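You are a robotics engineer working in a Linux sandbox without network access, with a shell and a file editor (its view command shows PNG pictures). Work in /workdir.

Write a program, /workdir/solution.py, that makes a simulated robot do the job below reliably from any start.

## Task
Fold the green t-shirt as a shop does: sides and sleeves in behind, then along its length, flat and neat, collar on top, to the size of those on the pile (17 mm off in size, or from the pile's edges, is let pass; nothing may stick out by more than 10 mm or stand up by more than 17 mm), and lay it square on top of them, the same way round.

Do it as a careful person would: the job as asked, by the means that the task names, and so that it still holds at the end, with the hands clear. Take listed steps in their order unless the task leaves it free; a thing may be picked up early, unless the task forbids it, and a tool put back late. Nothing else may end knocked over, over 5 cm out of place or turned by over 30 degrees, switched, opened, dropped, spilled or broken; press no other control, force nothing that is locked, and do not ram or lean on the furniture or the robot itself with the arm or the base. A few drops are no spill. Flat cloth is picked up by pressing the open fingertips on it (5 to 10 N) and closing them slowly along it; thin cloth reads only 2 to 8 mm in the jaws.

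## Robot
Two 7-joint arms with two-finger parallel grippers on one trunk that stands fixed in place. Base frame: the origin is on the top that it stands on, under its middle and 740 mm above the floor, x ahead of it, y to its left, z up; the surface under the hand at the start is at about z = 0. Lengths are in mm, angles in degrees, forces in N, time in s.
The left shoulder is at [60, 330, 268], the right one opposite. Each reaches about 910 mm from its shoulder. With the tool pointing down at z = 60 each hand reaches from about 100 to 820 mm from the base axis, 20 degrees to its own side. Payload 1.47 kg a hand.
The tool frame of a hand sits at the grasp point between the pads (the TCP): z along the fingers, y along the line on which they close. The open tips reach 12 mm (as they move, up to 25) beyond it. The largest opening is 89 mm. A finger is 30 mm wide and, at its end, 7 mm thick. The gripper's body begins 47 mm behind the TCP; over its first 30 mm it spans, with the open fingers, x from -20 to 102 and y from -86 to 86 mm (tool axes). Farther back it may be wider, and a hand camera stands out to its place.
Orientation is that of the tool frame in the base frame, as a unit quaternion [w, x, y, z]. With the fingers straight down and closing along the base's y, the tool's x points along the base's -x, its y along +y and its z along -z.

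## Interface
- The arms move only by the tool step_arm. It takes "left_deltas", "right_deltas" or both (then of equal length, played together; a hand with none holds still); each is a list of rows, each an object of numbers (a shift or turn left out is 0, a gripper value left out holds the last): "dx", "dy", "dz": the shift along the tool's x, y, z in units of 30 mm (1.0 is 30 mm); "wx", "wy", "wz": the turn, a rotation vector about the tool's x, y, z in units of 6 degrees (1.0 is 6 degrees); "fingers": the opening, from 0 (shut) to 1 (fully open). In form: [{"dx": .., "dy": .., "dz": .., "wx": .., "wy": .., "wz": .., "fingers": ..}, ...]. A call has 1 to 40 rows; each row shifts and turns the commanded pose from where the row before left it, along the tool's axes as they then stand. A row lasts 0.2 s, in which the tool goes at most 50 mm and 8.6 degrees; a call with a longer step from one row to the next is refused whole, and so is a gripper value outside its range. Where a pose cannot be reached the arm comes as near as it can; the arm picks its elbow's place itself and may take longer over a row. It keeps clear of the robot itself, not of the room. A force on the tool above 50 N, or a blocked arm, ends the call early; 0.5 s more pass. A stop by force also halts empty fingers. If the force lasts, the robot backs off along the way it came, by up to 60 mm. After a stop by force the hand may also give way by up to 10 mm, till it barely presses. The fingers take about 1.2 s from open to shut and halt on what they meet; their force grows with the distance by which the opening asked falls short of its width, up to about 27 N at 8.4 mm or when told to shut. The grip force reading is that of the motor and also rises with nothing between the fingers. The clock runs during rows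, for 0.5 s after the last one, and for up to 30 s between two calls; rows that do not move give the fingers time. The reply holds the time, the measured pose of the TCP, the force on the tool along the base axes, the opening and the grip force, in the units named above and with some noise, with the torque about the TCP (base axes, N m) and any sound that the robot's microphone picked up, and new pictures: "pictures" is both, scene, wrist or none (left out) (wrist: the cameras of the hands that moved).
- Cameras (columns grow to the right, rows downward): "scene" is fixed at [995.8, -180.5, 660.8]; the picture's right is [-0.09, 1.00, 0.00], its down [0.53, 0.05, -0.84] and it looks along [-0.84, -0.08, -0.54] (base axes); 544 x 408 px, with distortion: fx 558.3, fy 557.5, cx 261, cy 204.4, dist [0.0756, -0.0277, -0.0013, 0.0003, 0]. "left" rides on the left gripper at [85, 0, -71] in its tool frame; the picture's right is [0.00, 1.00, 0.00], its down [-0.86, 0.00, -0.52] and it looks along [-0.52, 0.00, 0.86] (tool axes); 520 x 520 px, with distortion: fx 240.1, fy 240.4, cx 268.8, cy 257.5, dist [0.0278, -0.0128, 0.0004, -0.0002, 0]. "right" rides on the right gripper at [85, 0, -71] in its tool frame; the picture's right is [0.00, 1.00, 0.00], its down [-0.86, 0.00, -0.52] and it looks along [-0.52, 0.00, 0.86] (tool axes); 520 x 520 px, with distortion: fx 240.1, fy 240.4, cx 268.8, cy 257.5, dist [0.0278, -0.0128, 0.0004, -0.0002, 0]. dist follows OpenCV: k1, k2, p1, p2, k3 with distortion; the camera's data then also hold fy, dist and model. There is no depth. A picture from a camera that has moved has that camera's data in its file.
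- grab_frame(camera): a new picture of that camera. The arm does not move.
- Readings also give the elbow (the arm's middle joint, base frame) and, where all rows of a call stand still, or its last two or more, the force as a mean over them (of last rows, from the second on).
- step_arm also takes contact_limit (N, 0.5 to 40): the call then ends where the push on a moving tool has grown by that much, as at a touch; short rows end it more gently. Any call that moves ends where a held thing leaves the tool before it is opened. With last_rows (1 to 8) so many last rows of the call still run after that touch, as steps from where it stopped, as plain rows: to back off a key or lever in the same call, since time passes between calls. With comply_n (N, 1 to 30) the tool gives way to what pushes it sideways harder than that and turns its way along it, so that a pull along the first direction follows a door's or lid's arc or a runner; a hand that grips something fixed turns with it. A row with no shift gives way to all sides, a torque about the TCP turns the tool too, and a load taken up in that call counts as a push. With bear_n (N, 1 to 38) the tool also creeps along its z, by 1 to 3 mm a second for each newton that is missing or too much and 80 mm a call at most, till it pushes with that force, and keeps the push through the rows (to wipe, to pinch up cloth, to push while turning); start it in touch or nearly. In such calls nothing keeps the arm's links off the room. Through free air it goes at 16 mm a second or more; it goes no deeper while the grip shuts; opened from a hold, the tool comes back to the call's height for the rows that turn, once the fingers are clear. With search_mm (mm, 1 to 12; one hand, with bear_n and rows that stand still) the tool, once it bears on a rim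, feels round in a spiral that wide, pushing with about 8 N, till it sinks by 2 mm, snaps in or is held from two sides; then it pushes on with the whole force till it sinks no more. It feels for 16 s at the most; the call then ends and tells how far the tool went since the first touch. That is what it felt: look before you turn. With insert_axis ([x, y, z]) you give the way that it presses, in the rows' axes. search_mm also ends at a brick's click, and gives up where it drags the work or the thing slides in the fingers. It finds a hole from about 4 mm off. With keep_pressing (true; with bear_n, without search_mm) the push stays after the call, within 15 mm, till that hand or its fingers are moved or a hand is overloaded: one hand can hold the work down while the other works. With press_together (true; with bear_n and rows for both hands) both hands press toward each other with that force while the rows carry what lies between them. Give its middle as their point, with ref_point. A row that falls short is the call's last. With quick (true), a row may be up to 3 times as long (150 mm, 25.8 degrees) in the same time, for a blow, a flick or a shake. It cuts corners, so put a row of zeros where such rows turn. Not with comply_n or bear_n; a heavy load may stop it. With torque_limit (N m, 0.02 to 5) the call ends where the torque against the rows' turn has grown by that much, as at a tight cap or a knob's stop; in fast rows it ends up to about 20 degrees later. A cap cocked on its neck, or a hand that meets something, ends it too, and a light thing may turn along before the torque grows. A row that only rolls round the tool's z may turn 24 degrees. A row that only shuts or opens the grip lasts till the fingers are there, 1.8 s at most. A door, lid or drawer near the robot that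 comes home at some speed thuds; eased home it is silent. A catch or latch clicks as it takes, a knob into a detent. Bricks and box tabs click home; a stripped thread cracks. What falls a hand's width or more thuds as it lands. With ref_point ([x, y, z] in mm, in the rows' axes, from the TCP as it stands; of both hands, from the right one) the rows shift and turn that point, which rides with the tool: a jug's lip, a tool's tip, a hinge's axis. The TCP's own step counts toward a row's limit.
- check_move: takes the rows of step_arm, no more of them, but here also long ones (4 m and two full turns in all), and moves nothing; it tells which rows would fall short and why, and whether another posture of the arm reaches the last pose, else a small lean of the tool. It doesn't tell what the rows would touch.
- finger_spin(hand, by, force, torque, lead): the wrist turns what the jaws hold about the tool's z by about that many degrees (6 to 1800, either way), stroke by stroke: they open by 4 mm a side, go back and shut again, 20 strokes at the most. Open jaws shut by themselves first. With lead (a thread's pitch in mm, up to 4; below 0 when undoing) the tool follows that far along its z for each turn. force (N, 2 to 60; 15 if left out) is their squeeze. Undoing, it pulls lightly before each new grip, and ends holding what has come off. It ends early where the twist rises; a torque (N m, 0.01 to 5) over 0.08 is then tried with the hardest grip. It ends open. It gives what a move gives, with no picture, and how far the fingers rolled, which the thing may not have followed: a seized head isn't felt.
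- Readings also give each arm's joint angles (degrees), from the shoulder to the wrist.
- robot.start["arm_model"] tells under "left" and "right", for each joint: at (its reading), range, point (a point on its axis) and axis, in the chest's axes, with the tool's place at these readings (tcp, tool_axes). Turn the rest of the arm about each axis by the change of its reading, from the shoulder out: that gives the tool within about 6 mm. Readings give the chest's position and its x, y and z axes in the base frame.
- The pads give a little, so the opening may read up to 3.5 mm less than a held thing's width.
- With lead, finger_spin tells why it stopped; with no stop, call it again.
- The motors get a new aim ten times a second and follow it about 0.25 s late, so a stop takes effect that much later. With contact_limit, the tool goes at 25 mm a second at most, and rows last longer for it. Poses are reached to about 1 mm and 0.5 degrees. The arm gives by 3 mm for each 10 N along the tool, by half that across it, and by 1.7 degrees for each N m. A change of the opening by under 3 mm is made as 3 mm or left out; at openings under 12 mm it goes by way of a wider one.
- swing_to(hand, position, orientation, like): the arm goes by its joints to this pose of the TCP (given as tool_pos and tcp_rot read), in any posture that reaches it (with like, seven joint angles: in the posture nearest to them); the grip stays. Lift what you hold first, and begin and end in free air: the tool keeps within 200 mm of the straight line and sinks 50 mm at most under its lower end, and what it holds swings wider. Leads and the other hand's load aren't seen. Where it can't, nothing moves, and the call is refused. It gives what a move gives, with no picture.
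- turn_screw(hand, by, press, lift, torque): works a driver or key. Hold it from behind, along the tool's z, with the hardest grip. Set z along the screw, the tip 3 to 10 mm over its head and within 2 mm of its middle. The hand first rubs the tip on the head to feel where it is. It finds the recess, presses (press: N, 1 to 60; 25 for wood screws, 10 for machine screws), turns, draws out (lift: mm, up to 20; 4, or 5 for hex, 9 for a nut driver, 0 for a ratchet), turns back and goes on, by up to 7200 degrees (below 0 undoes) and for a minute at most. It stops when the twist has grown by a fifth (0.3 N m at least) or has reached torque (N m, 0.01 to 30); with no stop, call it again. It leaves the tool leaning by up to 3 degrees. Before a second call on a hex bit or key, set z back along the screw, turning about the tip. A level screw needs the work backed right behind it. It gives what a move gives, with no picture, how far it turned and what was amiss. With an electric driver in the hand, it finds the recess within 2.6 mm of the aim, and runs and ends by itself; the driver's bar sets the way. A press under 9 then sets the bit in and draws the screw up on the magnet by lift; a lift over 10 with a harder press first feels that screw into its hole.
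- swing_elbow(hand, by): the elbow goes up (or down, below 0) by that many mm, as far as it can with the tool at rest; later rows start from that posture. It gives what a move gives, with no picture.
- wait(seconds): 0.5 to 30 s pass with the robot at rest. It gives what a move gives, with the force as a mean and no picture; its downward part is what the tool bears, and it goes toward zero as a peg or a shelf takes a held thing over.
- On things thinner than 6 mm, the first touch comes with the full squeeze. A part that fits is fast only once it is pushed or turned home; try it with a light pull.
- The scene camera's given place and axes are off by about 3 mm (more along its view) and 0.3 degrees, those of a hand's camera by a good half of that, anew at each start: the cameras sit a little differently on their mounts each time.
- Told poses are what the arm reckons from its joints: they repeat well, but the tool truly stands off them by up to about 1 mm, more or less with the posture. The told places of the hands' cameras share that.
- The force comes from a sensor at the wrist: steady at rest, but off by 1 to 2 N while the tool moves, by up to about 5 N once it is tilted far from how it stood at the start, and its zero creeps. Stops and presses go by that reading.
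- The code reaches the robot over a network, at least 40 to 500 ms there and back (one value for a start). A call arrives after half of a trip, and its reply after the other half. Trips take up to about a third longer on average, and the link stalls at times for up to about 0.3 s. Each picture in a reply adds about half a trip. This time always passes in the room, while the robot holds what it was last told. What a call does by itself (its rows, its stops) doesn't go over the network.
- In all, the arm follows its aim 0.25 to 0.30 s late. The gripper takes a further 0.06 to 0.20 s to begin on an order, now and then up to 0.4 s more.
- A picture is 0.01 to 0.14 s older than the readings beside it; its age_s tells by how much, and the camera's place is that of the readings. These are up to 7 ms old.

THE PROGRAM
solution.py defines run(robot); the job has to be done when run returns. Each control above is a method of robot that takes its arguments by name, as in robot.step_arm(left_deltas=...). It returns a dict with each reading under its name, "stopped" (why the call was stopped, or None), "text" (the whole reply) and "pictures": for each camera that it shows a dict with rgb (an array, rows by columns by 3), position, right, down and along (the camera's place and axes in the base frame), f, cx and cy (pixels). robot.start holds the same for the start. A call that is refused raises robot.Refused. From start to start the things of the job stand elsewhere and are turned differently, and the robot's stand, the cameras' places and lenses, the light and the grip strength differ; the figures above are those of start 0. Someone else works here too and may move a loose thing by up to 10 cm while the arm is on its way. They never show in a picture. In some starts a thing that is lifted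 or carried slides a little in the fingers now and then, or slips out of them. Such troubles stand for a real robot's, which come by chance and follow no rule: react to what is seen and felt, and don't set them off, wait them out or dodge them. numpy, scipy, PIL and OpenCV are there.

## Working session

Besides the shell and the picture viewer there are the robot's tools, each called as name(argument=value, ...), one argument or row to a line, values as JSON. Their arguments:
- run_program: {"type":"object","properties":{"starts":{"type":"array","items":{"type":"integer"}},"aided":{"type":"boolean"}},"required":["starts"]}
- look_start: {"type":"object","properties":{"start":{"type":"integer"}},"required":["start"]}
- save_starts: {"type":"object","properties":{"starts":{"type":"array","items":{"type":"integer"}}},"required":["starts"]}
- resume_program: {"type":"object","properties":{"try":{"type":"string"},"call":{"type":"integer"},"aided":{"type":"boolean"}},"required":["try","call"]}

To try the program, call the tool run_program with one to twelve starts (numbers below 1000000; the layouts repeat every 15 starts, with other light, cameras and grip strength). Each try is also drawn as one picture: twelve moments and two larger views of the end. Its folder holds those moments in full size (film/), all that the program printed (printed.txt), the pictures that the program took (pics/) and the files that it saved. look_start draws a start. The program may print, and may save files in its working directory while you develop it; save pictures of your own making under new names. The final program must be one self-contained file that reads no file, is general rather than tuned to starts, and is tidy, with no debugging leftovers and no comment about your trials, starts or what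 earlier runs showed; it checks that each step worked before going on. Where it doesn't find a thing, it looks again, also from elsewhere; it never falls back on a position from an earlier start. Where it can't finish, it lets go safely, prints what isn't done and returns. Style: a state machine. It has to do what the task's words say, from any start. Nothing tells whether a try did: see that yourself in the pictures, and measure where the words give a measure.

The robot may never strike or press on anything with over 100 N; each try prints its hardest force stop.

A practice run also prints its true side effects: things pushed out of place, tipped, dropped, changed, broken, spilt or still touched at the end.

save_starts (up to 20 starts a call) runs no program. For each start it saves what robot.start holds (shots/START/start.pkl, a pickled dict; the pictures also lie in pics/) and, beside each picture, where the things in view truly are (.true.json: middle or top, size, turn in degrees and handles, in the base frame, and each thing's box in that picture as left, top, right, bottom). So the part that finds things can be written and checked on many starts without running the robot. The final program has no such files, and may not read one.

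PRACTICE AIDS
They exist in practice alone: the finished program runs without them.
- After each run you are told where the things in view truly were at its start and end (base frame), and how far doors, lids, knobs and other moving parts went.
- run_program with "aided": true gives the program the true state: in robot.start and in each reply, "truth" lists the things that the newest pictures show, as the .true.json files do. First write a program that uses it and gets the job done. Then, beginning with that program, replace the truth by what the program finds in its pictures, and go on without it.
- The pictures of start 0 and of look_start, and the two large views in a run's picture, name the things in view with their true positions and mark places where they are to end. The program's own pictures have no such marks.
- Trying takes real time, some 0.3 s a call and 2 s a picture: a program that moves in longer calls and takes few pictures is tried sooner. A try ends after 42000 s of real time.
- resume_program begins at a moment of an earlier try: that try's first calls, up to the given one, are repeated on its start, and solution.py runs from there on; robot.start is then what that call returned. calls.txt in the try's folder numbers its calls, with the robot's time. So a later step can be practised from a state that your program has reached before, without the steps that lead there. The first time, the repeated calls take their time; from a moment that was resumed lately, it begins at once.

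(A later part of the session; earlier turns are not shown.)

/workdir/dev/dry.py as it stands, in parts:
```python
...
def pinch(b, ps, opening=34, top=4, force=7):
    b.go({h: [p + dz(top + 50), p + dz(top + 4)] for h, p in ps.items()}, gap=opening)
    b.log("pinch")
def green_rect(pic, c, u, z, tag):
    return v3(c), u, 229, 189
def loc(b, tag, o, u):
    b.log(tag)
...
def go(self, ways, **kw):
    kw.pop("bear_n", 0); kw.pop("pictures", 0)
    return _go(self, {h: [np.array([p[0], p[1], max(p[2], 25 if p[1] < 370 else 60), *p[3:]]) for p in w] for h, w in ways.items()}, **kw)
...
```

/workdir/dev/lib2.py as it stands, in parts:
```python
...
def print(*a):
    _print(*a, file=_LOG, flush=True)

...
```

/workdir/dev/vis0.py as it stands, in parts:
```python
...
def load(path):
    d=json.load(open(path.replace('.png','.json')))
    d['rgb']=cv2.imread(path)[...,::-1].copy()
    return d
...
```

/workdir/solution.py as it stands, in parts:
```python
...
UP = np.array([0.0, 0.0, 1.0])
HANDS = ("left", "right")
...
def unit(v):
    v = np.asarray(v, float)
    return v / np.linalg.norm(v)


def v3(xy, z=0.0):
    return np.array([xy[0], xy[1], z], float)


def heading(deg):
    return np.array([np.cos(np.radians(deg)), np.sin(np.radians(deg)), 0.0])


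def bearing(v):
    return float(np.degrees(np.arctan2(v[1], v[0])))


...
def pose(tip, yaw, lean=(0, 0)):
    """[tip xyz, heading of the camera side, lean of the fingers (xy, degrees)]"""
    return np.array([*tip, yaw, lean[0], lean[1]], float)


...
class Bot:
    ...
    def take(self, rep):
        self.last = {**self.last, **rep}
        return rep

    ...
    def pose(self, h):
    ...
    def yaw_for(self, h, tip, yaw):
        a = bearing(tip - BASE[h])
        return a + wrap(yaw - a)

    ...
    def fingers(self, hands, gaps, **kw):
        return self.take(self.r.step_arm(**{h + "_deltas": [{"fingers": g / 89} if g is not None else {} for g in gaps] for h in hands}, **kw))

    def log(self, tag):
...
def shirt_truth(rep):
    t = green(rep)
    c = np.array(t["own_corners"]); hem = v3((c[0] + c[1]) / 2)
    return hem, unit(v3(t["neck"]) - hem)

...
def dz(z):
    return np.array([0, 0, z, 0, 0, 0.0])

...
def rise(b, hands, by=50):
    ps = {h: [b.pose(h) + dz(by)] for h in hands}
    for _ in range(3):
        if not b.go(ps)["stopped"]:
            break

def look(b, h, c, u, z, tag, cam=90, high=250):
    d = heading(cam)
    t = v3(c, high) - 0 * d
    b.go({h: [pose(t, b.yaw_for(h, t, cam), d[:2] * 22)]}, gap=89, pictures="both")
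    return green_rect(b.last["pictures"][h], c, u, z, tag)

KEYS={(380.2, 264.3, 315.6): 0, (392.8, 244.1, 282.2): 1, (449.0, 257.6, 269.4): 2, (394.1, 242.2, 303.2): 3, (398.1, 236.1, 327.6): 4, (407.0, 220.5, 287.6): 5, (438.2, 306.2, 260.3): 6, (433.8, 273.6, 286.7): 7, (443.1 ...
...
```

```bash
cd /workdir; cat dev/e5.py dev/kin0.py dev/mk.py dev/dry.py tmp/sheet.py
```

```text
VAR = [dict(mode="press", f=4, h=75), dict(mode="press", f=8, h=110), dict(mode="press", f=4, twist=1, h=150),
       dict(mode="diag", h=90), dict(mode="diag", h=130), dict(mode="diag", h=300), dict(mode="diag", h=90, lean=30),
       dict(mode="side", h=80), dict(mode="side", h=120), dict(mode="diag", h=180, d=4, op=36)]

def run(robot):
    b = Bot(robot)
    V = VAR[KEYS[tuple(robot.start["left_tool_pos"])]]
    print(V)
    hem, u = shirt_truth(robot.start)
    top, low = "left", "right"
    T = {top: 395, low: 25}
    st = {top: 3, low: -3}
    for h in HANDS:
        b.take(robot.swing_elbow(hand=h, by=100))
    def P(fr, h, s, z, k=1):
        o, a, sg = fr
        p = o + (T[h] + k * st[h]) * a + s * sg * np.cross(UP, a) + z * UP
        return pose(p, b.yaw_for(h, p, bearing(a)))
    F0 = (hem, u, -1)
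    hem, u = np.array([400., -200, 0]), heading(90)
    F1, F2 = (hem, u, -1), (hem, u, 1)
    b.go({h: [P(F0, h, 95, 200)] for h in HANDS}, gap=34, step=48)
    pinch(b, {h: P(F0, h, 93, 0, 0) for h in HANDS})
    b.go({h: [P(F0, h, 88, 40), (P(F0, h, 50, 120) * 2 + P(F1, h, -100, 120)) / 3, P(F1, h, -115, 185), P(F1, h, -20, 110), P(F1, h, 50, 40), P(F1, h, 90, 12)] for h in HANDS}, step=25)
    b.fingers(HANDS, [22])
    b.go({h: [P(F1, h, 95, 45), P(F1, h, 50, 70)] for h in HANDS}, step=35)
    pinch(b, {h: P(F2, h, 90, 0, 0) for h in HANDS})
    b.go({h: [P(F2, h, s, z) for s, z in [(85, 35), (20, 110), (-45, 160), (-100, 182), (-85, 160), (-55, 125), (0, 90), (50, 50), (90, 12)]] for h in HANDS}, step=22)
    b.fingers(HANDS, [22])
    b.go({h: [P(F2, h, 95, 45), P(F2, h, 50, 100)] for h in HANDS}, step=35, pictures="wrist")
    loc(b, "fold2", hem, u)
    # lengthwise
    S = {"left": 66, "right": -66}
    def Q(c, ang, h, t, z, k=1.0, lean=13):
        a = heading(ang); n = np.cross(UP, a)
        p = v3(c, z) + t * a + S[h] * k * n
        return pose(p, b.yaw_for(h, p, bearing(n * S[h])), -n[:2] * np.sign(S[h]) * lean)
    c = hem + 213 * u
    b.go({"left": [pose([380, 200, 150], 130), Q(c, 90, "left", 40, 110, 1.3)], "right": [pose([450, -150, 150], 40), Q(c, 90, "right", -40, 110, 1.3)]}, gap=40, step=45)
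    pinch(b, {h: Q(c, 90, h, 0, 0) for h in HANDS}, 40, 12)
    e, ang = {"press": ((335, 230), 0), "diag": ((410, 290), -35), "side": ((225, 228), 0)}[V["mode"]]
    if V["mode"] == "diag":
        e, ang = (325, 268), -28
    a = heading(ang)
    e0 = v3(e) + 215 * a
    b.go({h: [Q(c, 90, h, 0, 40, 1.03), Q(c, 90, h, 30, 140, 1.04), Q(c, 90, h, 50, 255, 1.04)] for h in HANDS}, step=25, pictures="scene")
    c0 = c + 50 * u
    b.go({h: [Q(c0 + (e0 - c0) * f, 90 + (ang - 90) * f, h, 0, 255, 1.04) for f in np.linspace(0.1, 1, 10)] for h in HANDS}, step=25, turn=6, pictures="both")
    loc(b, "hang", v3(e), a)
    b.go({h: [Q(e, ang, h, t, z, 1.04) for t, z in [(185, 200), (100, 115), (40, 50), (8, 14)]] for h in HANDS}, step=22)
    b.fingers(HANDS, [26])
    b.go({h: [Q(e, ang, h, 2, 50, 1.04), Q(e, ang, h, 20, 120, 1.2)] for h in HANDS}, step=35)
    b.go({"right": [pose([430, -60, 160], b.pose("right")[3]), pose([430, -200, 200], 0)], "left": [b.pose("left") + dz(20), b.pose("left") + dz(80)]}, step=45)
    b.take(robot.swing_elbow(hand="left", by=100))
    c, u, L, W = look(b, "left", v3(e) + 115 * a, a, 12, "folded")
    loc(b, "folded", c, u)
    pile, pu = np.array([246., 481, 42]), heading(-2)
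    H = "left"
    if V["mode"] == "press":
        y = b.yaw_for(H, c, bearing(u) + 90)
        goal = v3(pile) + 262 * pu
        b.go({H: [pose(v3(c, 60), y), pose(v3(c, 8), y)]}, gap=80)
        b.fingers([H], [80] * 5, bear_n=V["f"])
        z = b.pose(H)[2]
        print("press z", z)
        if V.get("twist"):
            b.go({H: [pose(v3(c, z), y - 90)]}, turn=5, bear_n=V["f"])
            rise(b, [H])
            c, u, L, W = look(b, H, c, heading(bearing(u) - 90), 12, "twisted")
            loc(b, "twisted", c, u)
            y = b.yaw_for(H, c, bearing(u) + 90)
            b.go({H: [pose(v3(c, 60), y), pose(v3(c, 8), y)]}, gap=80)
            b.fingers([H], [80] * 5, bear_n=V["f"])
        b.go({H: [pose(v3(goal, b.pose(H)[2]), 88)]}, step=12, turn=5, bear_n=V["f"])
        b.log("slid")
        rise(b, [H])
        c, u, L, W = look(b, H, goal, pu, 12, "staged")
        loc(b, "staged", c, u)
    if V["mode"] == "side":
        d, half, pd, ph = np.cross(UP, u), W / 2, np.cross(UP, pu), 94.5
    else:
        d, half, pd, ph = -u, L / 2, -pu, 114.5
    lean = V.get("lean", 0)
    g = c + (half - V.get("d", 9)) * d
    y = b.yaw_for(H, g, bearing(d) - 90)
    y1 = y + wrap(bearing(pd) - bearing(d))
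    b.go({H: [pose(v3(g, 120), y)]}, gap=V.get("op", 44))
    pinch(b, {H: pose(g, y, -d[:2] * lean)}, V.get("op", 44), 16 + lean / 3)
    h = V["h"]
    E = v3(pile) + ph * pd
    if h < 250:
        mid = E - (2 * ph - 20) * pd
        if V["mode"] == "diag":
            mid = mid + 25 * np.cross(UP, pu)
        b.go({H: [pose(v3(g - 5 * d, h * 0.6), y), pose(v3(g + 5 * d, h), y), pose(v3(mid, h), y1)]}, step=15, turn=5, pictures="both")
        robot.grab_frame(camera="right")
        loc(b, "at pile", pile, pu)
        b.go({H: [pose(v3(E - 100 * pd, max(h, 85)), y1)]}, step=15, pictures="both")
        loc(b, "half", pile, pu)
    else:
        b.go({H: [pose(v3(g - 10 * d, 60), y), pose(v3(g - 120 * d, 290), y), pose(v3(E - 260 * pd, 295), y1)]}, step=20, turn=5, pictures="both")
        loc(b, "at pile", pile, pu)
    b.go({H: [pose(v3(E - 45 * pd, 42 + 45), y1), pose(v3(E - 10 * pd, 42 + 14), y1)]}, step=15)
    b.fingers([H], [28])
    rise(b, [H], 60)
    look(b, H, pile + [40, 0, 0], pu, 54, "end", high=290)
    green_rect(b.last["pictures"][H], pile, pu, 54, "end")
    loc(b, "end", pile, pu)
    print([t for t in b.last["truth"] if "blue" in t["name"]])
import numpy as np
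from scipy.spatial.transform import Rotation as Rot
def rot(a, t):
    K=np.array([[0,-a[2],a[1]],[a[2],0,-a[0]],[-a[1],a[0],0]]); return np.eye(3)+np.sin(t)*K+(1-np.cos(t))*K@K
class Arm:
    def __init__(s,start,h):
        m=start['arm_model'][h]; c=np.array(start['chest position'])
        s.at=np.radians(m['at']); s.P=np.array(m['point'])+c; s.A=np.array(m['axis']); s.A/=np.linalg.norm(s.A,axis=1)[:,None]
        s.tcp=np.array(m['tcp'])+c; s.R=np.array(m['tool_axes']).T; s.lim=np.radians(m['range'])
    def fk(s,q):
        R=np.eye(3); t=np.zeros(3); P=[];A=[]
        for i in range(7):
            P.append(R@s.P[i]+t); A.append(R@s.A[i])
            r=rot(s.A[i],q[i]-s.at[i]); t=t+R@(s.P[i]-r@s.P[i]); R=R@r
        return R@s.tcp+t,R@s.R,np.array(P),np.array(A)
    def ik(s,q,p,R,W=np.ones(7),it=8):
        for _ in range(it):
            p0,R0,P,A=s.fk(q)
            e=np.concatenate([(p-p0)/300,Rot.from_matrix(R@R0.T).as_rotvec()])
            if np.linalg.norm(e)<1e-4: break
            J=np.vstack([np.cross(A,p0-P).T/300,A.T])
            q=q+W*(J.T@np.linalg.solve(J*W@J.T+1e-5*np.eye(6),e))
        return q
import sys, pickle
# mk.py exp.py start...  -> solution.py with KEYS
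exp, starts = sys.argv[1], [int(s) for s in sys.argv[2:]]
keys={tuple(pickle.load(open(f'shots/{s}/start.pkl','rb'))['left_tool_pos']):i for i,s in enumerate(starts)}
open('solution.py','w').write(open('dev/lib1.py').read()+open('dev/lib2.py').read()+f'\nKEYS={keys}\n'+open(exp).read())

_frame = frame
def frame(p):
    p = np.array(p); p[2] = max(p[2], 25 if p[1] < 370 else 60)
    return _frame(p)
def pinch(b, ps, opening=34, top=4, force=7):
    b.go({h: [p + dz(top + 50), p + dz(top + 4)] for h, p in ps.items()}, gap=opening)
    b.log("pinch")
def green_rect(pic, c, u, z, tag):
    return v3(c), u, 229, 189
def loc(b, tag, o, u):
    b.log(tag)
_go = Bot.go
def go(self, ways, **kw):
    kw.pop("bear_n", 0); kw.pop("pictures", 0)
    return _go(self, {h: [np.array([p[0], p[1], max(p[2], 25 if p[1] < 370 else 60), *p[3:]]) for p in w] for h, w in ways.items()}, **kw)
Bot.go = go
Bot.fingers = lambda *a, **k: None
import sys, cv2, numpy as np, os
out, cols, size = sys.argv[1], int(sys.argv[2]), int(sys.argv[3])
ims=[]
for f in sys.argv[4:]:
    im=cv2.imread(f)
    if im.shape[0]==520: im=im[:400]
    s=size/im.shape[1]; im=cv2.resize(im,None,fx=s,fy=s,interpolation=cv2.INTER_AREA if s<1 else cv2.INTER_CUBIC)
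    H=int(size*0.77) if im.shape[0]<size*0.8 else im.shape[0]
    c=np.zeros((H,size,3),np.uint8); c[:im.shape[0],:im.shape[1]]=im[:H,:size]
    cv2.putText(c,os.path.basename(f)[:-4],(4,16),0,0.5,(0,255,255),1); ims.append(c)
H=max(i.shape[0] for i in ims); ims=[np.pad(i,((0,H-i.shape[0]),(0,0),(0,0))) for i in ims]
while len(ims)%cols: ims.append(np.zeros_like(ims[0]))
cv2.imwrite(out,np.vstack([np.hstack(ims[i:i+cols]) for i in range(0,len(ims),cols)]))
```

View /workdir/start0/pics/000_scene.png

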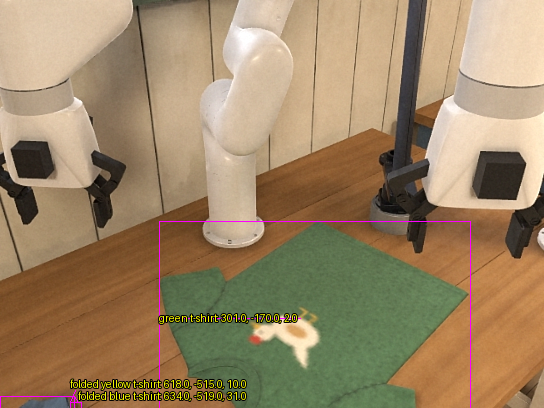

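```bash
cd /workdir; ls runs/006_start64 runs/006_start64/pics runs/010_start43 runs/010_start43/pics; ls shots; cat dev/vis0.py; python3 -c "
import pickle
s=pickle.load(open('shots/0/start.pkl','rb'))
print(s.keys()); print(s['text'][:1500])
print(s['arm_model'])
"; cat shots/0/pics/*scene*.true.json | head -c 3000
```

```text
runs/006_start64:
calls.txt
film
film.png
pics
printed.txt
solution.py

runs/006_start64/pics:
000_left.json
000_left.png
000_right.json
000_right.png
000_scene.json
000_scene.png
005_left.json
005_left.png
005_right.json
005_right.png
010_left.json
010_left.png
010_right.json
010_right.png
014_left.json
014_left.png
014_right.json
014_right.png
016_left.json
016_left.png
016_right.json
016_right.png
016_scene.json
016_scene.png
020_left.json
020_left.png
020_right.json
020_right.png
020_scene.json
020_scene.png
021_left.json
021_left.png
021_right.json
021_right.png
021_scene.json
021_scene.png
026_left.json
026_left.png
026_right.json
026_right.png
028_left.json
028_left.png
028_right.json
028_right.png
028_scene.json
028_scene.png
034_left.json
034_left.png
034_right.json
034_right.png
034_scene.json
034_scene.png
039_right.json
039_right.png
041_right.json
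041_right.png
041_scene.json
041_scene.png
042_left.json
042_left.png
043_right.json
043_right.png
043_scene.json
043_scene.png
044_right.json
044_right.png
044_scene.json
044_scene.png
047_right.json
047_right.png
047_scene.json
047_scene.png
048_right.json
048_right.png

runs/010_start43:
calls.txt
film
film.png
log.txt
pics
printed.txt
solution.py
top_end.png
top_folded.png
top_staged.png
top_twisted.png

runs/010_start43/pics:
000_left.json
000_left.png
000_right.json
000_right.png
000_scene.json
000_scene.png
021_left.json
021_left.png
021_right.json
021_right.png
029_scene.json
029_scene.png
032_left.json
032_left.png
032_right.json
032_right.png
032_scene.json
032_scene.png
040_left.json
040_left.png
040_scene.json
040_scene.png
046_left.json
046_left.png
046_scene.json
046_scene.png
052_left.json
052_left.png
052_scene.json
052_scene.png
058_left.json
058_left.png
058_scene.json
058_scene.png
059_right.json
059_right.png
060_left.json
060_left.png
060_scene.json
060_scene.png
064_left.json
064_left.png
064_scene.json
064_scene.png
0
1
10
103
109
11
118
12
124
13
133
139
14
148
15
154
16
163
169
17
178
18
184
19
199
2
28
3
34
4
43
49
5
58
6
64
7
73
79
8
88
9
94
import json, numpy as np, cv2
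def load(path):
    d=json.load(open(path.replace('.png','.json')))
    d['rgb']=cv2.imread(path)[...,::-1].copy()
    return d
def project(pic,P):
    d=np.asarray(P,float)-np.asarray(pic['position'])
    z=d@np.asarray(pic['along']); zz=np.maximum(z,1e-6)
    x=d@np.asarray(pic['right'])/zz; y=d@np.asarray(pic['down'])/zz
    k1,k2,p1,p2,k3=pic['dist']; r2=np.minimum(x*x+y*y,4); g=1+k1*r2+k2*r2**2+k3*r2**3
    u=pic['cx']+pic['f']*(x*g+2*p1*x*y+p2*(r2+2*x*x)); v=pic['cy']+pic['fy']*(y*g+p1*(r2+2*y*y)+2*p2*x*y)
    bad=(z<=1)|(r2>=4)
    return np.where(bad,-9,u),np.where(bad,-9,v)
def top(pic,x0=-200,x1=900,y0=-800,y1=800,res=2,z=3):
    X,Y=np.meshgrid(np.arange(x1,x0,-res),np.arange(y1,y0,-res),indexing='ij')
    u,v=project(pic,np.stack([X,Y,np.full(X.shape,z)],-1))
    return cv2.remap(pic['rgb'],u.astype('f'),v.astype('f'),cv2.INTER_CUBIC)
dict_keys(['stopped', 'text', 'clock', 'left_tool_pos', 'left_tcp_rot', 'left_ft_force', 'left_torque', 'left_finger_gap', 'left_finger_force', 'left_joint angles', 'left_elbow', 'right_tool_pos', 'right_tcp_rot', 'right_ft_force', 'right_torque', 'right_finger_gap', 'right_finger_force', 'right_joint angles', 'right_elbow', 'chest position', 'chest axes', 'pictures', 'arm_model'])
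clock: 0.0
left_tool_pos: [499.7, -15.7, 315.4]
left_tcp_rot: [0.0, 0.0, 1.0, 0.0]
left_ft_force: [0.0, 0.0, 0.0]
left_torque: [0.0, 0.0, 0.0]
left_finger_gap: 88.8
left_finger_force: 0.0
left_joint angles: [23.4, 17.2, 18.2, 81.6, -5.4, 82.1, -138.3]
left_elbow: [176.9, 261.1, 533.0]
right_tool_pos: [413.6, -488.9, 266.8]
right_tcp_rot: [0.0, -0.001, 1.0, -0.001]
right_ft_force: [0.0, 0.0, 0.0]
right_torque: [0.0, 0.0, 0.0]
right_finger_gap: 88.8
right_finger_force: 0.0
right_joint angles: [-66.8, -22.1, 37.1, 127.7, 13.8, 70.7, 143.5]
right_elbow: [60.9, -251.8, 555.1]
chest position: [0.0, -0.1, 268.0]
chest axes: [[1.0, 0.0, 0.0], [0.0, 1.0, 0.0], [0.0, 0.0, 1.0]]
{'left': {'at': [23.42, 17.24, 18.22, 81.58, -5.37, 82.1, -138.35], 'range': [[-175.0, 175.0], [-116.0, 118.0], [-175.0, 175.0], [-3.0, 181.0], [-175.0, 175.0], [-95.0, 178.0], [-175.0, 175.0]], 'point': [[60.0, 330.0, 0.0], [60.0, 330.0, 0.0], [139.7, 295.5, 279.9], [176.8, 261.5, 265.1], [443.2, 34.5, 294.1], [443.2, 34.5, 294.1], [499.9, -15.9, 197.0]], 'axis': [[0.0, 0.0, -1.0], [0.3975, 0.9176, 0.0], [-0.2719, 0.1178, -0.9551], [0.6516, 0.7528, -0.0927], [-0.7403, 0.6578, 0.1385], [0.6643, 0.7475, 0.0], [0.0009, -0.0008, 1.0]], 'slides': [False, False, False, False, False, False, False], 'tcp': [499.8, -15.8, 47.2], 'tool_axes': [[-1.0, -0.0005, 0.0009], [-0.0005, 1.0, 0.0008], [-0.0009, 0.0008, -1.0]]}, 'right': {'at': [-66.79, -22.15, 37.12, 127.7, 13.85, 70.74, 143.47], 'range': [[-175.0, 175.0], [-116.0, 118.0], [-175.0, 175.0], [-3.0, 181.0], [-175.0, 175.0], [-95.0, 178.0], [-175.0, 175.0]], 'point': [[60.0, -330.0, 0.0], [60.0, -330.0, 0.0], [16.5, -228.5, 271.4], [60.9, -251.6, 287.2], [352.2, -443.3, 245.7], [352.2, -443.3, 245.7], [413.4, -488.6, 148.8]], 'axis': [[0.0, 0.0, 1.0], [0.919, 0.3942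, 0.0], [-0.1486, 0.3465, 0.9262], [0.5125, 0.828, -0.2275], [0.7601, -0.5607, -0.3286], [0.5932, 0.805, -0.0015], [0.0002, -0.0021, -1.0]], 'slides': [False, False, False, False, False, False, False], 'tcp': [413.4, -488.9, -1.0], 'tool_axes': [[-1.0, -0.0024, -0.0002], [-0.0024, 1.0, -0.0021], [0.0002, -0.0021, -1.0]]}}
{"time_s": 0.0, "things": [{"name": "green t-shirt", "centre": [301.0, -170.0, 2.0], "corners": [[238.0, -440.0, 3.0], [546.0, -40.0, 3.0], [220.0, 103.0, 2.0], [16.0, -160.0, 2.0]], "top_z": 8.0, "own_corners": [[220.0, 103.0, 2.0], [16.0, -160.0, 2.0], [238.0, -440.0, 3.0], [546.0, -40.0, 3.0]], "lies_open": 1.0, "neck": [462.0, -294.0, 2.0], "box": [159, 221, 470, 419]}, {"name": "folded blue t-shirt", "centre": [634.0, -519.0, 31.0], "size": [189.0, 229.0, 21.0], "yaw": 125.0, "tilt": 0, "foot_top_z": [21.0, 42.0], "box": [0, 396, 74, 420]}, {"name": "folded yellow t-shirt", "centre": [618.0, -515.0, 10.0], "size": [189.0, 229.0, 21.0], "yaw": 123.0, "tilt": 0, "foot_top_z": [-2.0, 22.0], "box": [70, 402, 81, 419]}]}
```

```bash
cd /workdir; cat > dev/e6.py <<'EOF'
VAR = [dict(mode="diag", h=62), dict(mode="diag", h=85), dict(mode="diag", h=120), dict(mode="diag", h=170),
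       dict(mode="line", h=75), dict(mode="line", h=140), dict(mode="side", h=90),
       dict(mode="diag", h=85, f=2.5, sq=1), dict(mode="diag", h=100, nopress=1), dict(mode="diag", h=85, f=9, d=8)]

def run(robot):
    b = Bot(robot)
    V = VAR[KEYS[tuple(robot.start["left_tool_pos"])]]
    print(V)
    hem, u = shirt_truth(robot.start)
    top, low = "left", "right"
    T = {top: 395, low: 25}
    st = {top: 3, low: -3}
    for h in HANDS:
        b.take(robot.swing_elbow(hand=h, by=100))
    def P(fr, h, s, z, k=1):
        o, a, sg = fr
        p = o + (T[h] + k * st[h]) * a + s * sg * np.cross(UP, a) + z * UP
        return pose(p, b.yaw_for(h, p, bearing(a)))
    F0 = (hem, u, -1)
    hem, u = np.array([400., -200, 0]), heading(90)
    F1, F2 = (hem, u, -1), (hem, u, 1)
    b.go({h: [P(F0, h, 95, 200)] for h in HANDS}, gap=34, step=48)
    pinch(b, {h: P(F0, h, 91, 0, 0) for h in HANDS})
    b.go({h: [P(F0, h, 88, 40), (P(F0, h, 50, 120) * 2 + P(F1, h, -100, 120)) / 3, P(F1, h, -115, 185), P(F1, h, -20, 110), P(F1, h, 50, 40), P(F1, h, 90, 12)] for h in HANDS}, step=25)
    b.fingers(HANDS, [22])
    b.go({h: [P(F1, h, 95, 45), P(F1, h, 50, 70)] for h in HANDS}, step=35)
    pinch(b, {h: P(F2, h, 85, 0, 0) for h in HANDS})
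    b.go({h: [P(F2, h, s, z) for s, z in [(85, 35), (20, 110), (-45, 160), (-100, 182), (-85, 160), (-55, 125), (0, 90), (50, 50), (88, 12)]] for h in HANDS}, step=22)
    b.fingers(HANDS, [22])
    b.go({h: [P(F2, h, 95, 45), P(F2, h, 50, 100)] for h in HANDS}, step=35, pictures="wrist")
    loc(b, "fold2", hem, u)
    S = {"left": 66, "right": -66}
    Y = {"left": -180, "right": 0}
    def Q(h, t, z, k=1.0, lean=13):
        n = np.cross(UP, u)
        return pose(v3(c, z) + t * u + S[h] * k * n, Y[h], -n[:2] * np.sign(S[h]) * lean)
    c = hem + 211 * u
    b.go({"left": [pose([380, 200, 150], -60), Q("left", 40, 110, 1.3)], "right": [pose([450, -150, 150], 40), Q("right", -40, 110, 1.3)]}, gap=40, step=45)
    pinch(b, {h: Q(h, 0, 0) for h in HANDS}, 40, 12)
    b.go({h: [Q(h, 0, 40, 1.03), Q(h, 70, 140, 1.04), Q(h, 170, 230, 1.04), Q(h, 215, 245, 1.04)] for h in HANDS}, step=22, pictures="both")
    loc(b, "hang", c, u)
    b.go({h: [Q(h, t, z, 1.04) for t, z in [(190, 200), (105, 115), (45, 50), (12, 14)]] for h in HANDS}, step=22)
    b.fingers(HANDS, [26])
    b.go({h: [Q(h, 6, 50, 1.04), Q(h, 20, 120, 1.2)] for h in HANDS}, step=35)
    b.go({"right": [pose([450, -100, 160], 0), pose([430, -250, 200], 0)], "left": [b.pose("left") + dz(20), b.pose("left") + dz(80)]}, step=45)
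    b.take(robot.swing_elbow(hand="left", by=100))
    H = "left"
    c, u, L, W = look(b, H, c + 115 * u, u, 12, "folded")
    loc(b, "folded", c, u)
    pile, pu = np.array([246., 481, 42]), heading(-2)
    pm = np.cross(UP, pu)
    stage = v3(pile) + {"diag": 245 * pu - 202 * pm, "line": 255 * pu, "side": -225 * pm + 20 * pu}[V["mode"]]
    f = V.get("f", 5)
    if not V.get("nopress"):
        y = bearing(u)
        b.go({H: [pose(v3(c, 60), y), pose(v3(c, 12), y)]}, gap=80)
        b.fingers([H], [80] * 5, bear_n=f)
        z = b.pose(H)[2]
        print("press z", z)
        b.go({H: [pose(v3(c + (stage - c) * 0.3, z), bearing(pu))]}, step=12, turn=5, bear_n=f)
        b.go({H: [pose(v3(stage, b.pose(H)[2]), bearing(pu))]}, step=15, turn=5, bear_n=f)
        b.log("slid")
        rise(b, [H])
        c, u, L, W = look(b, H, stage, pu, 12, "staged")
        loc(b, "staged", c, u)
    m = np.cross(UP, u)
    k = V.get("d", 16)
    gt, gs, ca = {"diag": (-(L / 2 - k), W / 2 - k, 140), "line": (-(L / 2 - 9), 0, 180), "side": (0, W / 2 - 9, 90)}[V["mode"]]
    if V.get("sq"):
        gt, gs, ca = -(L / 2 - 9), W / 2 - 18, 180
    g = c + gt * u + gs * m
    y = bearing(u) + ca - 90
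    y1 = bearing(pu) + ca - 90
    b.go({H: [pose(v3(g, 120), y)]}, gap=40)
    pinch(b, {H: pose(g, y)}, 40, 14)
    h = V["h"]
    G = gt * pu + gs * pm
    if V.get("nopress"):
        way = []
        for fr in np.linspace(0.1, 1, 10):
            a = heading(bearing(u) + fr * (bearing(pu) - bearing(u)))
            way.append(pose(v3(c + (stage - c) * fr, 22) + gt * a + gs * np.cross(UP, a), y + fr * (y1 - y)))
        b.go({H: way}, step=15, turn=5, pictures="both")
        loc(b, "turned", stage, pu)
        g, y = stage + G, y1
    E = v3(pile) + G
    d = unit(E - g)
    b.go({H: [pose(v3(g + 3 * d, 40), y), pose(v3(g + 30 * d, h), y1), pose(v3(E - 190 * d, h), y1)]}, step=15, turn=5, pictures="both")
    loc(b, "at pile", pile, pu)
    b.go({H: [pose(v3(E - 110 * d, min(h, 130)), y1)]}, step=15, pictures="both")
    loc(b, "half", pile, pu)
    b.go({H: [pose(v3(E - 40 * d, min(h, 78)), y1), pose(v3(E, 42 + 16), y1)]}, step=15)
    b.fingers([H], [30])
    rise(b, [H], 60)
    look(b, H, pile + [40, 0, 0], pu, 54, "end", high=290)
    green_rect(b.last["pictures"][H], pile, pu, 54, "end")
    loc(b, "end", pile, pu)
    print([t for t in b.last["truth"] if "blue" in t["name"]])
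EOF
cat > dev/mkdry.sh <<'EOF'
cat dev/dry.py >> solution.py; sed -i 's/b.last\["pictures"\]\[[hH]\]/None/' solution.py
EOF
python3 dev/mk.py dev/e6.py 13 28 43 58 73 88 103 118 133 148; sh dev/mkdry.sh
```

```text
(no output)
```

run_program(
  starts=[58,88,133],
  aided=true,
)

```text
start 58: the program ran to its end; ended at 85 s after 29 calls; force stops 0; side effects: none; picture: runs/011_start58/film.png
truly, at the start (base frame, mm): green t-shirt middle [233.0, 21.0, 2.0], its own corners (two of the hem, then the upper outer ends) [[34.0, -184.0, 2.0], [364.0, -232.0, 2.0], [499.0, 98.0, 3.0], [0.0, 171.0, 3.0]], the middle of its top edge [263.0, 222.0, 2.0], 100% lying open; folded blue t-shirt middle [246.0, 481.0, 31.0], turned -92.0 degrees; folded yellow t-shirt middle [256.0, 470.0, 10.0], turned -95.0 degrees
truly, at the end (base frame, mm): green t-shirt middle [233.0, 21.0, 2.0], its own corners (two of the hem, then the upper outer ends) [[34.0, -184.0, 2.0], [364.0, -232.0, 2.0], [499.0, 98.0, 3.0], [0.0, 171.0, 3.0]], the middle of its top edge [263.0, 222.0, 2.0], 100% lying open; folded blue t-shirt middle [246.0, 481.0, 31.0], turned -92.0 degrees; folded yellow t-shirt middle [256.0, 470.0, 10.0], turned -95.0 degrees

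start 88: the program ran to its end; ended at 78 s after 29 calls; force stops 0; side effects: none; picture: runs/011_start88/film.png
truly, at the start (base frame, mm): green t-shirt middle [233.0, 21.0, 2.0], its own corners (two of the hem, then the upper outer ends) [[34.0, -184.0, 2.0], [364.0, -232.0, 2.0], [499.0, 98.0, 3.0], [0.0, 171.0, 3.0]], the middle of its top edge [263.0, 222.0, 2.0], 100% lying open; folded blue t-shirt middle [246.0, 481.0, 31.0], turned -92.0 degrees; folded yellow t-shirt middle [256.0, 470.0, 10.0], turned -95.0 degrees
truly, at the end (base frame, mm): green t-shirt middle [233.0, 21.0, 2.0], its own corners (two of the hem, then the upper outer ends) [[34.0, -184.0, 2.0], [364.0, -232.0, 2.0], [499.0, 98.0, 3.0], [0.0, 171.0, 3.0]], the middle of its top edge [263.0, 222.0, 2.0], 100% lying open; folded blue t-shirt middle [246.0, 481.0, 31.0], turned -92.0 degrees; folded yellow t-shirt middle [256.0, 470.0, 10.0], turned -95.0 degrees

start 133: the program ran to its end; ended at 72 s after 25 calls; force stops 0; side effects: none; picture: runs/011_start133/film.png
truly, at the start (base frame, mm): green t-shirt middle [233.0, 21.0, 2.0], its own corners (two of the hem, then the upper outer ends) [[34.0, -184.0, 2.0], [364.0, -232.0, 2.0], [499.0, 98.0, 3.0], [0.0, 171.0, 3.0]], the middle of its top edge [263.0, 222.0, 2.0], 100% lying open; folded blue t-shirt middle [246.0, 481.0, 31.0], turned -92.0 degrees; folded yellow t-shirt middle [256.0, 470.0, 10.0], turned -95.0 degrees
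truly, at the end (base frame, mm): green t-shirt middle [233.0, 21.0, 2.0], its own corners (two of the hem, then the upper outer ends) [[34.0, -184.0, 2.0], [364.0, -232.0, 2.0], [499.0, 98.0, 3.0], [0.0, 171.0, 3.0]], the middle of its top edge [263.0, 222.0, 2.0], 100% lying open; folded blue t-shirt middle [246.0, 481.0, 31.0], turned -92.0 degrees; folded yellow t-shirt middle [256.0, 470.0, 10.0], turned -95.0 degrees
```

```bash
cd /workdir; grep -h -E "OFF|stopped" runs/011_*/log.txt; cut -c1-150 runs/011_start58/log.txt | sed 's/F\[.*\] gap/gap/' | head -50
```

```text
   OFF left [ -0.1 -39.5 -13.7   0.1   0.1  -0.2] ['right hand out of reach, approached as far as the arm can: row 13 (row 13: the arm is stretched; short by 22.0 mm and 0.0 degrees)']
   OFF right [ -1.5 -58.1 -26.6   0.1   0.1   0.1] ['right hand out of reach, approached as far as the arm can: row 13 (row 13: the arm is stretched; short by 22.0 mm and 0.0 degrees)']
   OFF left [-1.400e+00  1.708e+02  1.896e+02 -0.000e+00  1.000e-01 -1.000e-01] ['right hand out of reach, approached as far as the arm can: row 1 (row 1: the arm is stretched; short by 19.0 mm and 0.0 degrees)']
   OFF right [-2.300e+00  1.459e+02  1.924e+02  1.000e-01  0.000e+00 -0.000e+00] ['right hand out of reach, approached as far as the arm can: row 1 (row 1: the arm is stretched; short by 19.0 mm and 0.0 degrees)']
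   OFF left [ -1.  -40.5 -13.2   0.2   0.1  -0.1] ['right hand out of reach, approached as far as the arm can: row 13 (row 13: the arm is stretched; short by 22.0 mm and 0.0 degrees)']
   OFF right [ -0.9 -58.1 -26.8   0.2   0.3  -0. ] ['right hand out of reach, approached as far as the arm can: row 13 (row 13: the arm is stretched; short by 22.0 mm and 0.0 degrees)']
   OFF left [2.000e-01 1.704e+02 1.900e+02 2.000e-01 1.000e-01 0.000e+00] ['right hand out of reach, approached as far as the arm can: row 1 (row 1: the arm is stretched; short by 17.0 mm and 0.0 degrees)']
   OFF right [-2.000e+00  1.468e+02  1.912e+02  3.000e-01  1.000e-01 -0.000e+00] ['right hand out of reach, approached as far as the arm can: row 1 (row 1: the arm is stretched; short by 17.0 mm and 0.0 degrees)']
   OFF left [ -0.4 -40.  -13.5  -0.2   0.2  -0. ] ['right hand out of reach, approached as far as the arm can: row 13 (row 13: the arm is stretched; short by 21.0 mm and 0.0 degrees)']
   OFF right [  0.4 -58.4 -26.2  -0.2  -0.1   0.5] ['right hand out of reach, approached as far as the arm can: row 13 (row 13: the arm is stretched; short by 21.0 mm and 0.0 degrees)']
   OFF left [ -0.3 171.  189.7  -0.2   0.2  -0. ] ['right hand out of reach, approached as far as the arm can: row 1 (row 1: the arm is stretched; short by 18.0 mm and 0.0 degrees)']
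   OFF right [-1.000e-01  1.452e+02  1.917e+02 -2.000e-01 -2.000e-01  4.000e-01] ['right hand out of reach, approached as far as the arm can: row 1 (row 1: the arm is stretched; short by 18.0 mm and 0.0 degrees)']
{'mode': 'diag', 'h': 170}
[11.8 | 7s] pinch
     l [347.3, 169.6, 25.7, 81.5, -0.2, 0.1] gap 33.4 grip 0.0 q[-8, -6, 39, 157, 9, 28, 104]
     r [292.7, -196.2, 24.6, 81.6, -0.1, -0.1] gap 33.8 grip 0.0 q[19, -17, 13, 169, 8, 28, -57]
[20.3 | 13s] pinch
     l [315.1, 195.4, 24.3, 89.8, -0.2, 0.0] gap 33.4 grip 0.0 q[-7, -15, 40, 165, 21, 29, 103]
     r [314.6, -174.7, 25.7, 89.8, -0.1, -0.1] gap 33.8 grip 0.1 q[20, -11, 13, 163, 5, 28, -62]
[27.9 | 18s] fold2
     l [350.2, 198.8, 100.5, 90.4, -0.2, -0.1] gap 33.4 grip 0.1 q[-7, -24, 32, 155, 17, 47, 101]
     r [349.8, -178.4, 100.3, 89.9, 0.1, 0.1] gap 33.8 grip 0.0 q[19, -19, 9, 154, 4, 44, -65]
[37.1 | 24s] pinch
     l [334.2, 11.5, 24.9, -180.0, 12.7, -0.1] gap 39.5 grip 0.1 q[41, 7, 10, 146, -30, 22, -102]
     r [466.3, 12.0, 25.8, -0.2, -13.1, 0.4] gap 39.9 grip 0.0 q[25, 34, 14, 101, 1, 56, 37]
   OFF left [ -1.  -40.5 -13.2   0.2   0.1  -0.1] ['right hand out of reach, approached as far as the arm can: row 13 (row 13: the arm is stretched; s
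   OFF right [ -0.9 -58.1 -26.8   0.2   0.3  -0. ] ['right hand out of reach, approached as far as the arm can: row 13 (row 13: the arm is stretched; 
[40.6 | 26s] hang
     l [330.4, 185.5, 231.8, -179.8, 13.1, -0.1] gap 39.5 grip 0.1 q[38, -45, -4, 153, -12, 62, -140]
     r [467.7, 167.9, 218.2, 0.2, -12.7, -0.0] gap 39.9 grip 0.0 q[44, 62, 14, 20, -3, 108, 51]
   OFF left [2.000e-01 1.704e+02 1.900e+02 2.000e-01 1.000e-01 0.000e+00] ['right hand out of reach, approached as far as the arm can: row 1 (row 1: t
   OFF right [-2.000e+00  1.468e+02  1.912e+02  3.000e-01  1.000e-01 -0.000e+00] ['right hand out of reach, approached as far as the arm can: row 1 (r
[55.6 | 36s] folded
     l [400.2, 125.8, 250.5, 90.2, -0.0, 22.2] gap 88.9 grip 0.0 q[7, -4, 33, 113, -15, 85, 134]
     r [430.2, -249.2, 199.0, -0.3, -0.2, 0.3] gap 39.9 grip 0.1 q[12, -17, 0, 135, 0, 62, 12]
press z 24.40009788967833
[64.7 | 42s] slid
     l [484.0, 270.6, 25.1, -1.8, 0.0, -0.0] gap 80.2 grip 0.0 q[-15, 12, 22, 138, -8, 32, 12]
     r [430.2, -249.2, 199.0, -0.3, -0.2, 0.3] gap 39.9 grip 0.0 q[12, -17, 0, 135, 0, 62, 12]
[69.1 | 45s] staged
     l [483.9, 270.5, 250.3, 90.2, 0.2, 21.9] gap 88.9 grip 0.0 q[-12, -5, 31, 115, -19, 77, 114]
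     r [430.2, -249.2, 199.0, -0.3, -0.2, 0.3] gap 39.9 grip 0.1 q[12, -17, 0, 135, 0, 62, 12]
[72.6 | 48s] pinch
     l [387.9, 352.8, 25.1, 48.2, 0.2, -0.1] gap 39.9 grip 0.1 q[-14, -5, 10, 158, 2, 27, 43]
     r [430.2, -249.3, 199.0, -0.3, -0.2, 0.3] gap 39.9 grip 0.0 q[12, -17, 0, 135, 0, 62, 12]
[76.8 | 50s] at pile
     l [293.9, 437.2, 170.1, 48.1, 0.2, 0.2] gap 39.9 grip 0.1 q[-21, -43, -4, 158, -3, 65, 26]
     r [430.2, -249.2, 199.0, -0.3, -0.2, 0.3] gap 39.9 grip 0.0 q[12, -17, 0, 135, 0, 62, 12]
[79.0 | 52s] half
     l [232.3, 489.5, 130.2, 48.2, -0.2, -0.3] gap 39.9 grip 0.0 q[-29, -47, -14, 166, -11, 61, 15]
     r [430.2, -249.2, 199.0, -0.3, -0.2, 0.3] gap 39.9 grip 0.0 q[12, -17, 0, 135, 0, 62, 12]
[85.0 | 56s] end
     l [285.6, 481.1, 289.8, 90.0, 0.0, 22.0] gap 88.5 grip 0.0 q[-43, -55, 19, 148, -4, 74, 60]
     r [430.2, -249.2, 199.1, -0.3, -0.2, 0.5] gap 39.9 grip 0.1 q[12, -17, 0, 135, 0, 62, 12]
[{'name': 'folded blue t-shirt', 'centre': [246.0, 481.0, 31.0], 'size': [189.0, 229.0, 21.0], 'yaw': -92.0, 'tilt': 0, 'foot_top_z': [21.0, 42.0]}]
```

```bash
cd /workdir; python3 - <<'EOF'
s=open('dev/e6.py').read()
s=s.replace('Q(h, 70, 140, 1.04), Q(h, 170, 230, 1.04), Q(h, 215, 245, 1.04)]','Q(h, 25, 140, 1.04), Q(h, 70, 225, 1.04), Q(h, 90, 250, 1.04)]')
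s=s.replace('    loc(b, "hang", c, u)\n','    loc(b, "hang", c, u)\n    c = c - 125 * u\n')
s=s.replace('pose([450, -100, 160], 0), pose([430, -250, 200], 0)','pose([470, -200, 160], 0), pose([430, -330, 200], 0)')
open('dev/e6.py','w').write(s)
EOF
python3 dev/mk.py dev/e6.py 13 28 43 58 73 88 103 118 133 148; sh dev/mkdry.sh
```

```text
(no output)
```

run_program(
  starts=[103],
  aided=true,
)

```text
start 103: the program ran to its end; ended at 82 s after 29 calls; force stops 0; side effects: none; picture: runs/012_start103/film.png
truly, at the start (base frame, mm): green t-shirt middle [233.0, 21.0, 2.0], its own corners (two of the hem, then the upper outer ends) [[34.0, -184.0, 2.0], [364.0, -232.0, 2.0], [499.0, 98.0, 3.0], [0.0, 171.0, 3.0]], the middle of its top edge [263.0, 222.0, 2.0], 100% lying open; folded blue t-shirt middle [246.0, 481.0, 31.0], turned -92.0 degrees; folded yellow t-shirt middle [256.0, 470.0, 10.0], turned -95.0 degrees
truly, at the end (base frame, mm): green t-shirt middle [233.0, 21.0, 2.0], its own corners (two of the hem, then the upper outer ends) [[34.0, -184.0, 2.0], [364.0, -232.0, 2.0], [499.0, 98.0, 3.0], [0.0, 171.0, 3.0]], the middle of its top edge [263.0, 222.0, 2.0], 100% lying open; folded blue t-shirt middle [246.0, 481.0, 31.0], turned -92.0 degrees; folded yellow t-shirt middle [256.0, 470.0, 10.0], turned -95.0 degrees
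```

```bash
cd /workdir; grep -h -E "OFF|stopped" runs/012_*/log.txt | cut -c1-250;  python3 dev/mk.py dev/e6.py 13 28 43 58 73 88 103 118 133 148
```

```text
(no output)
```

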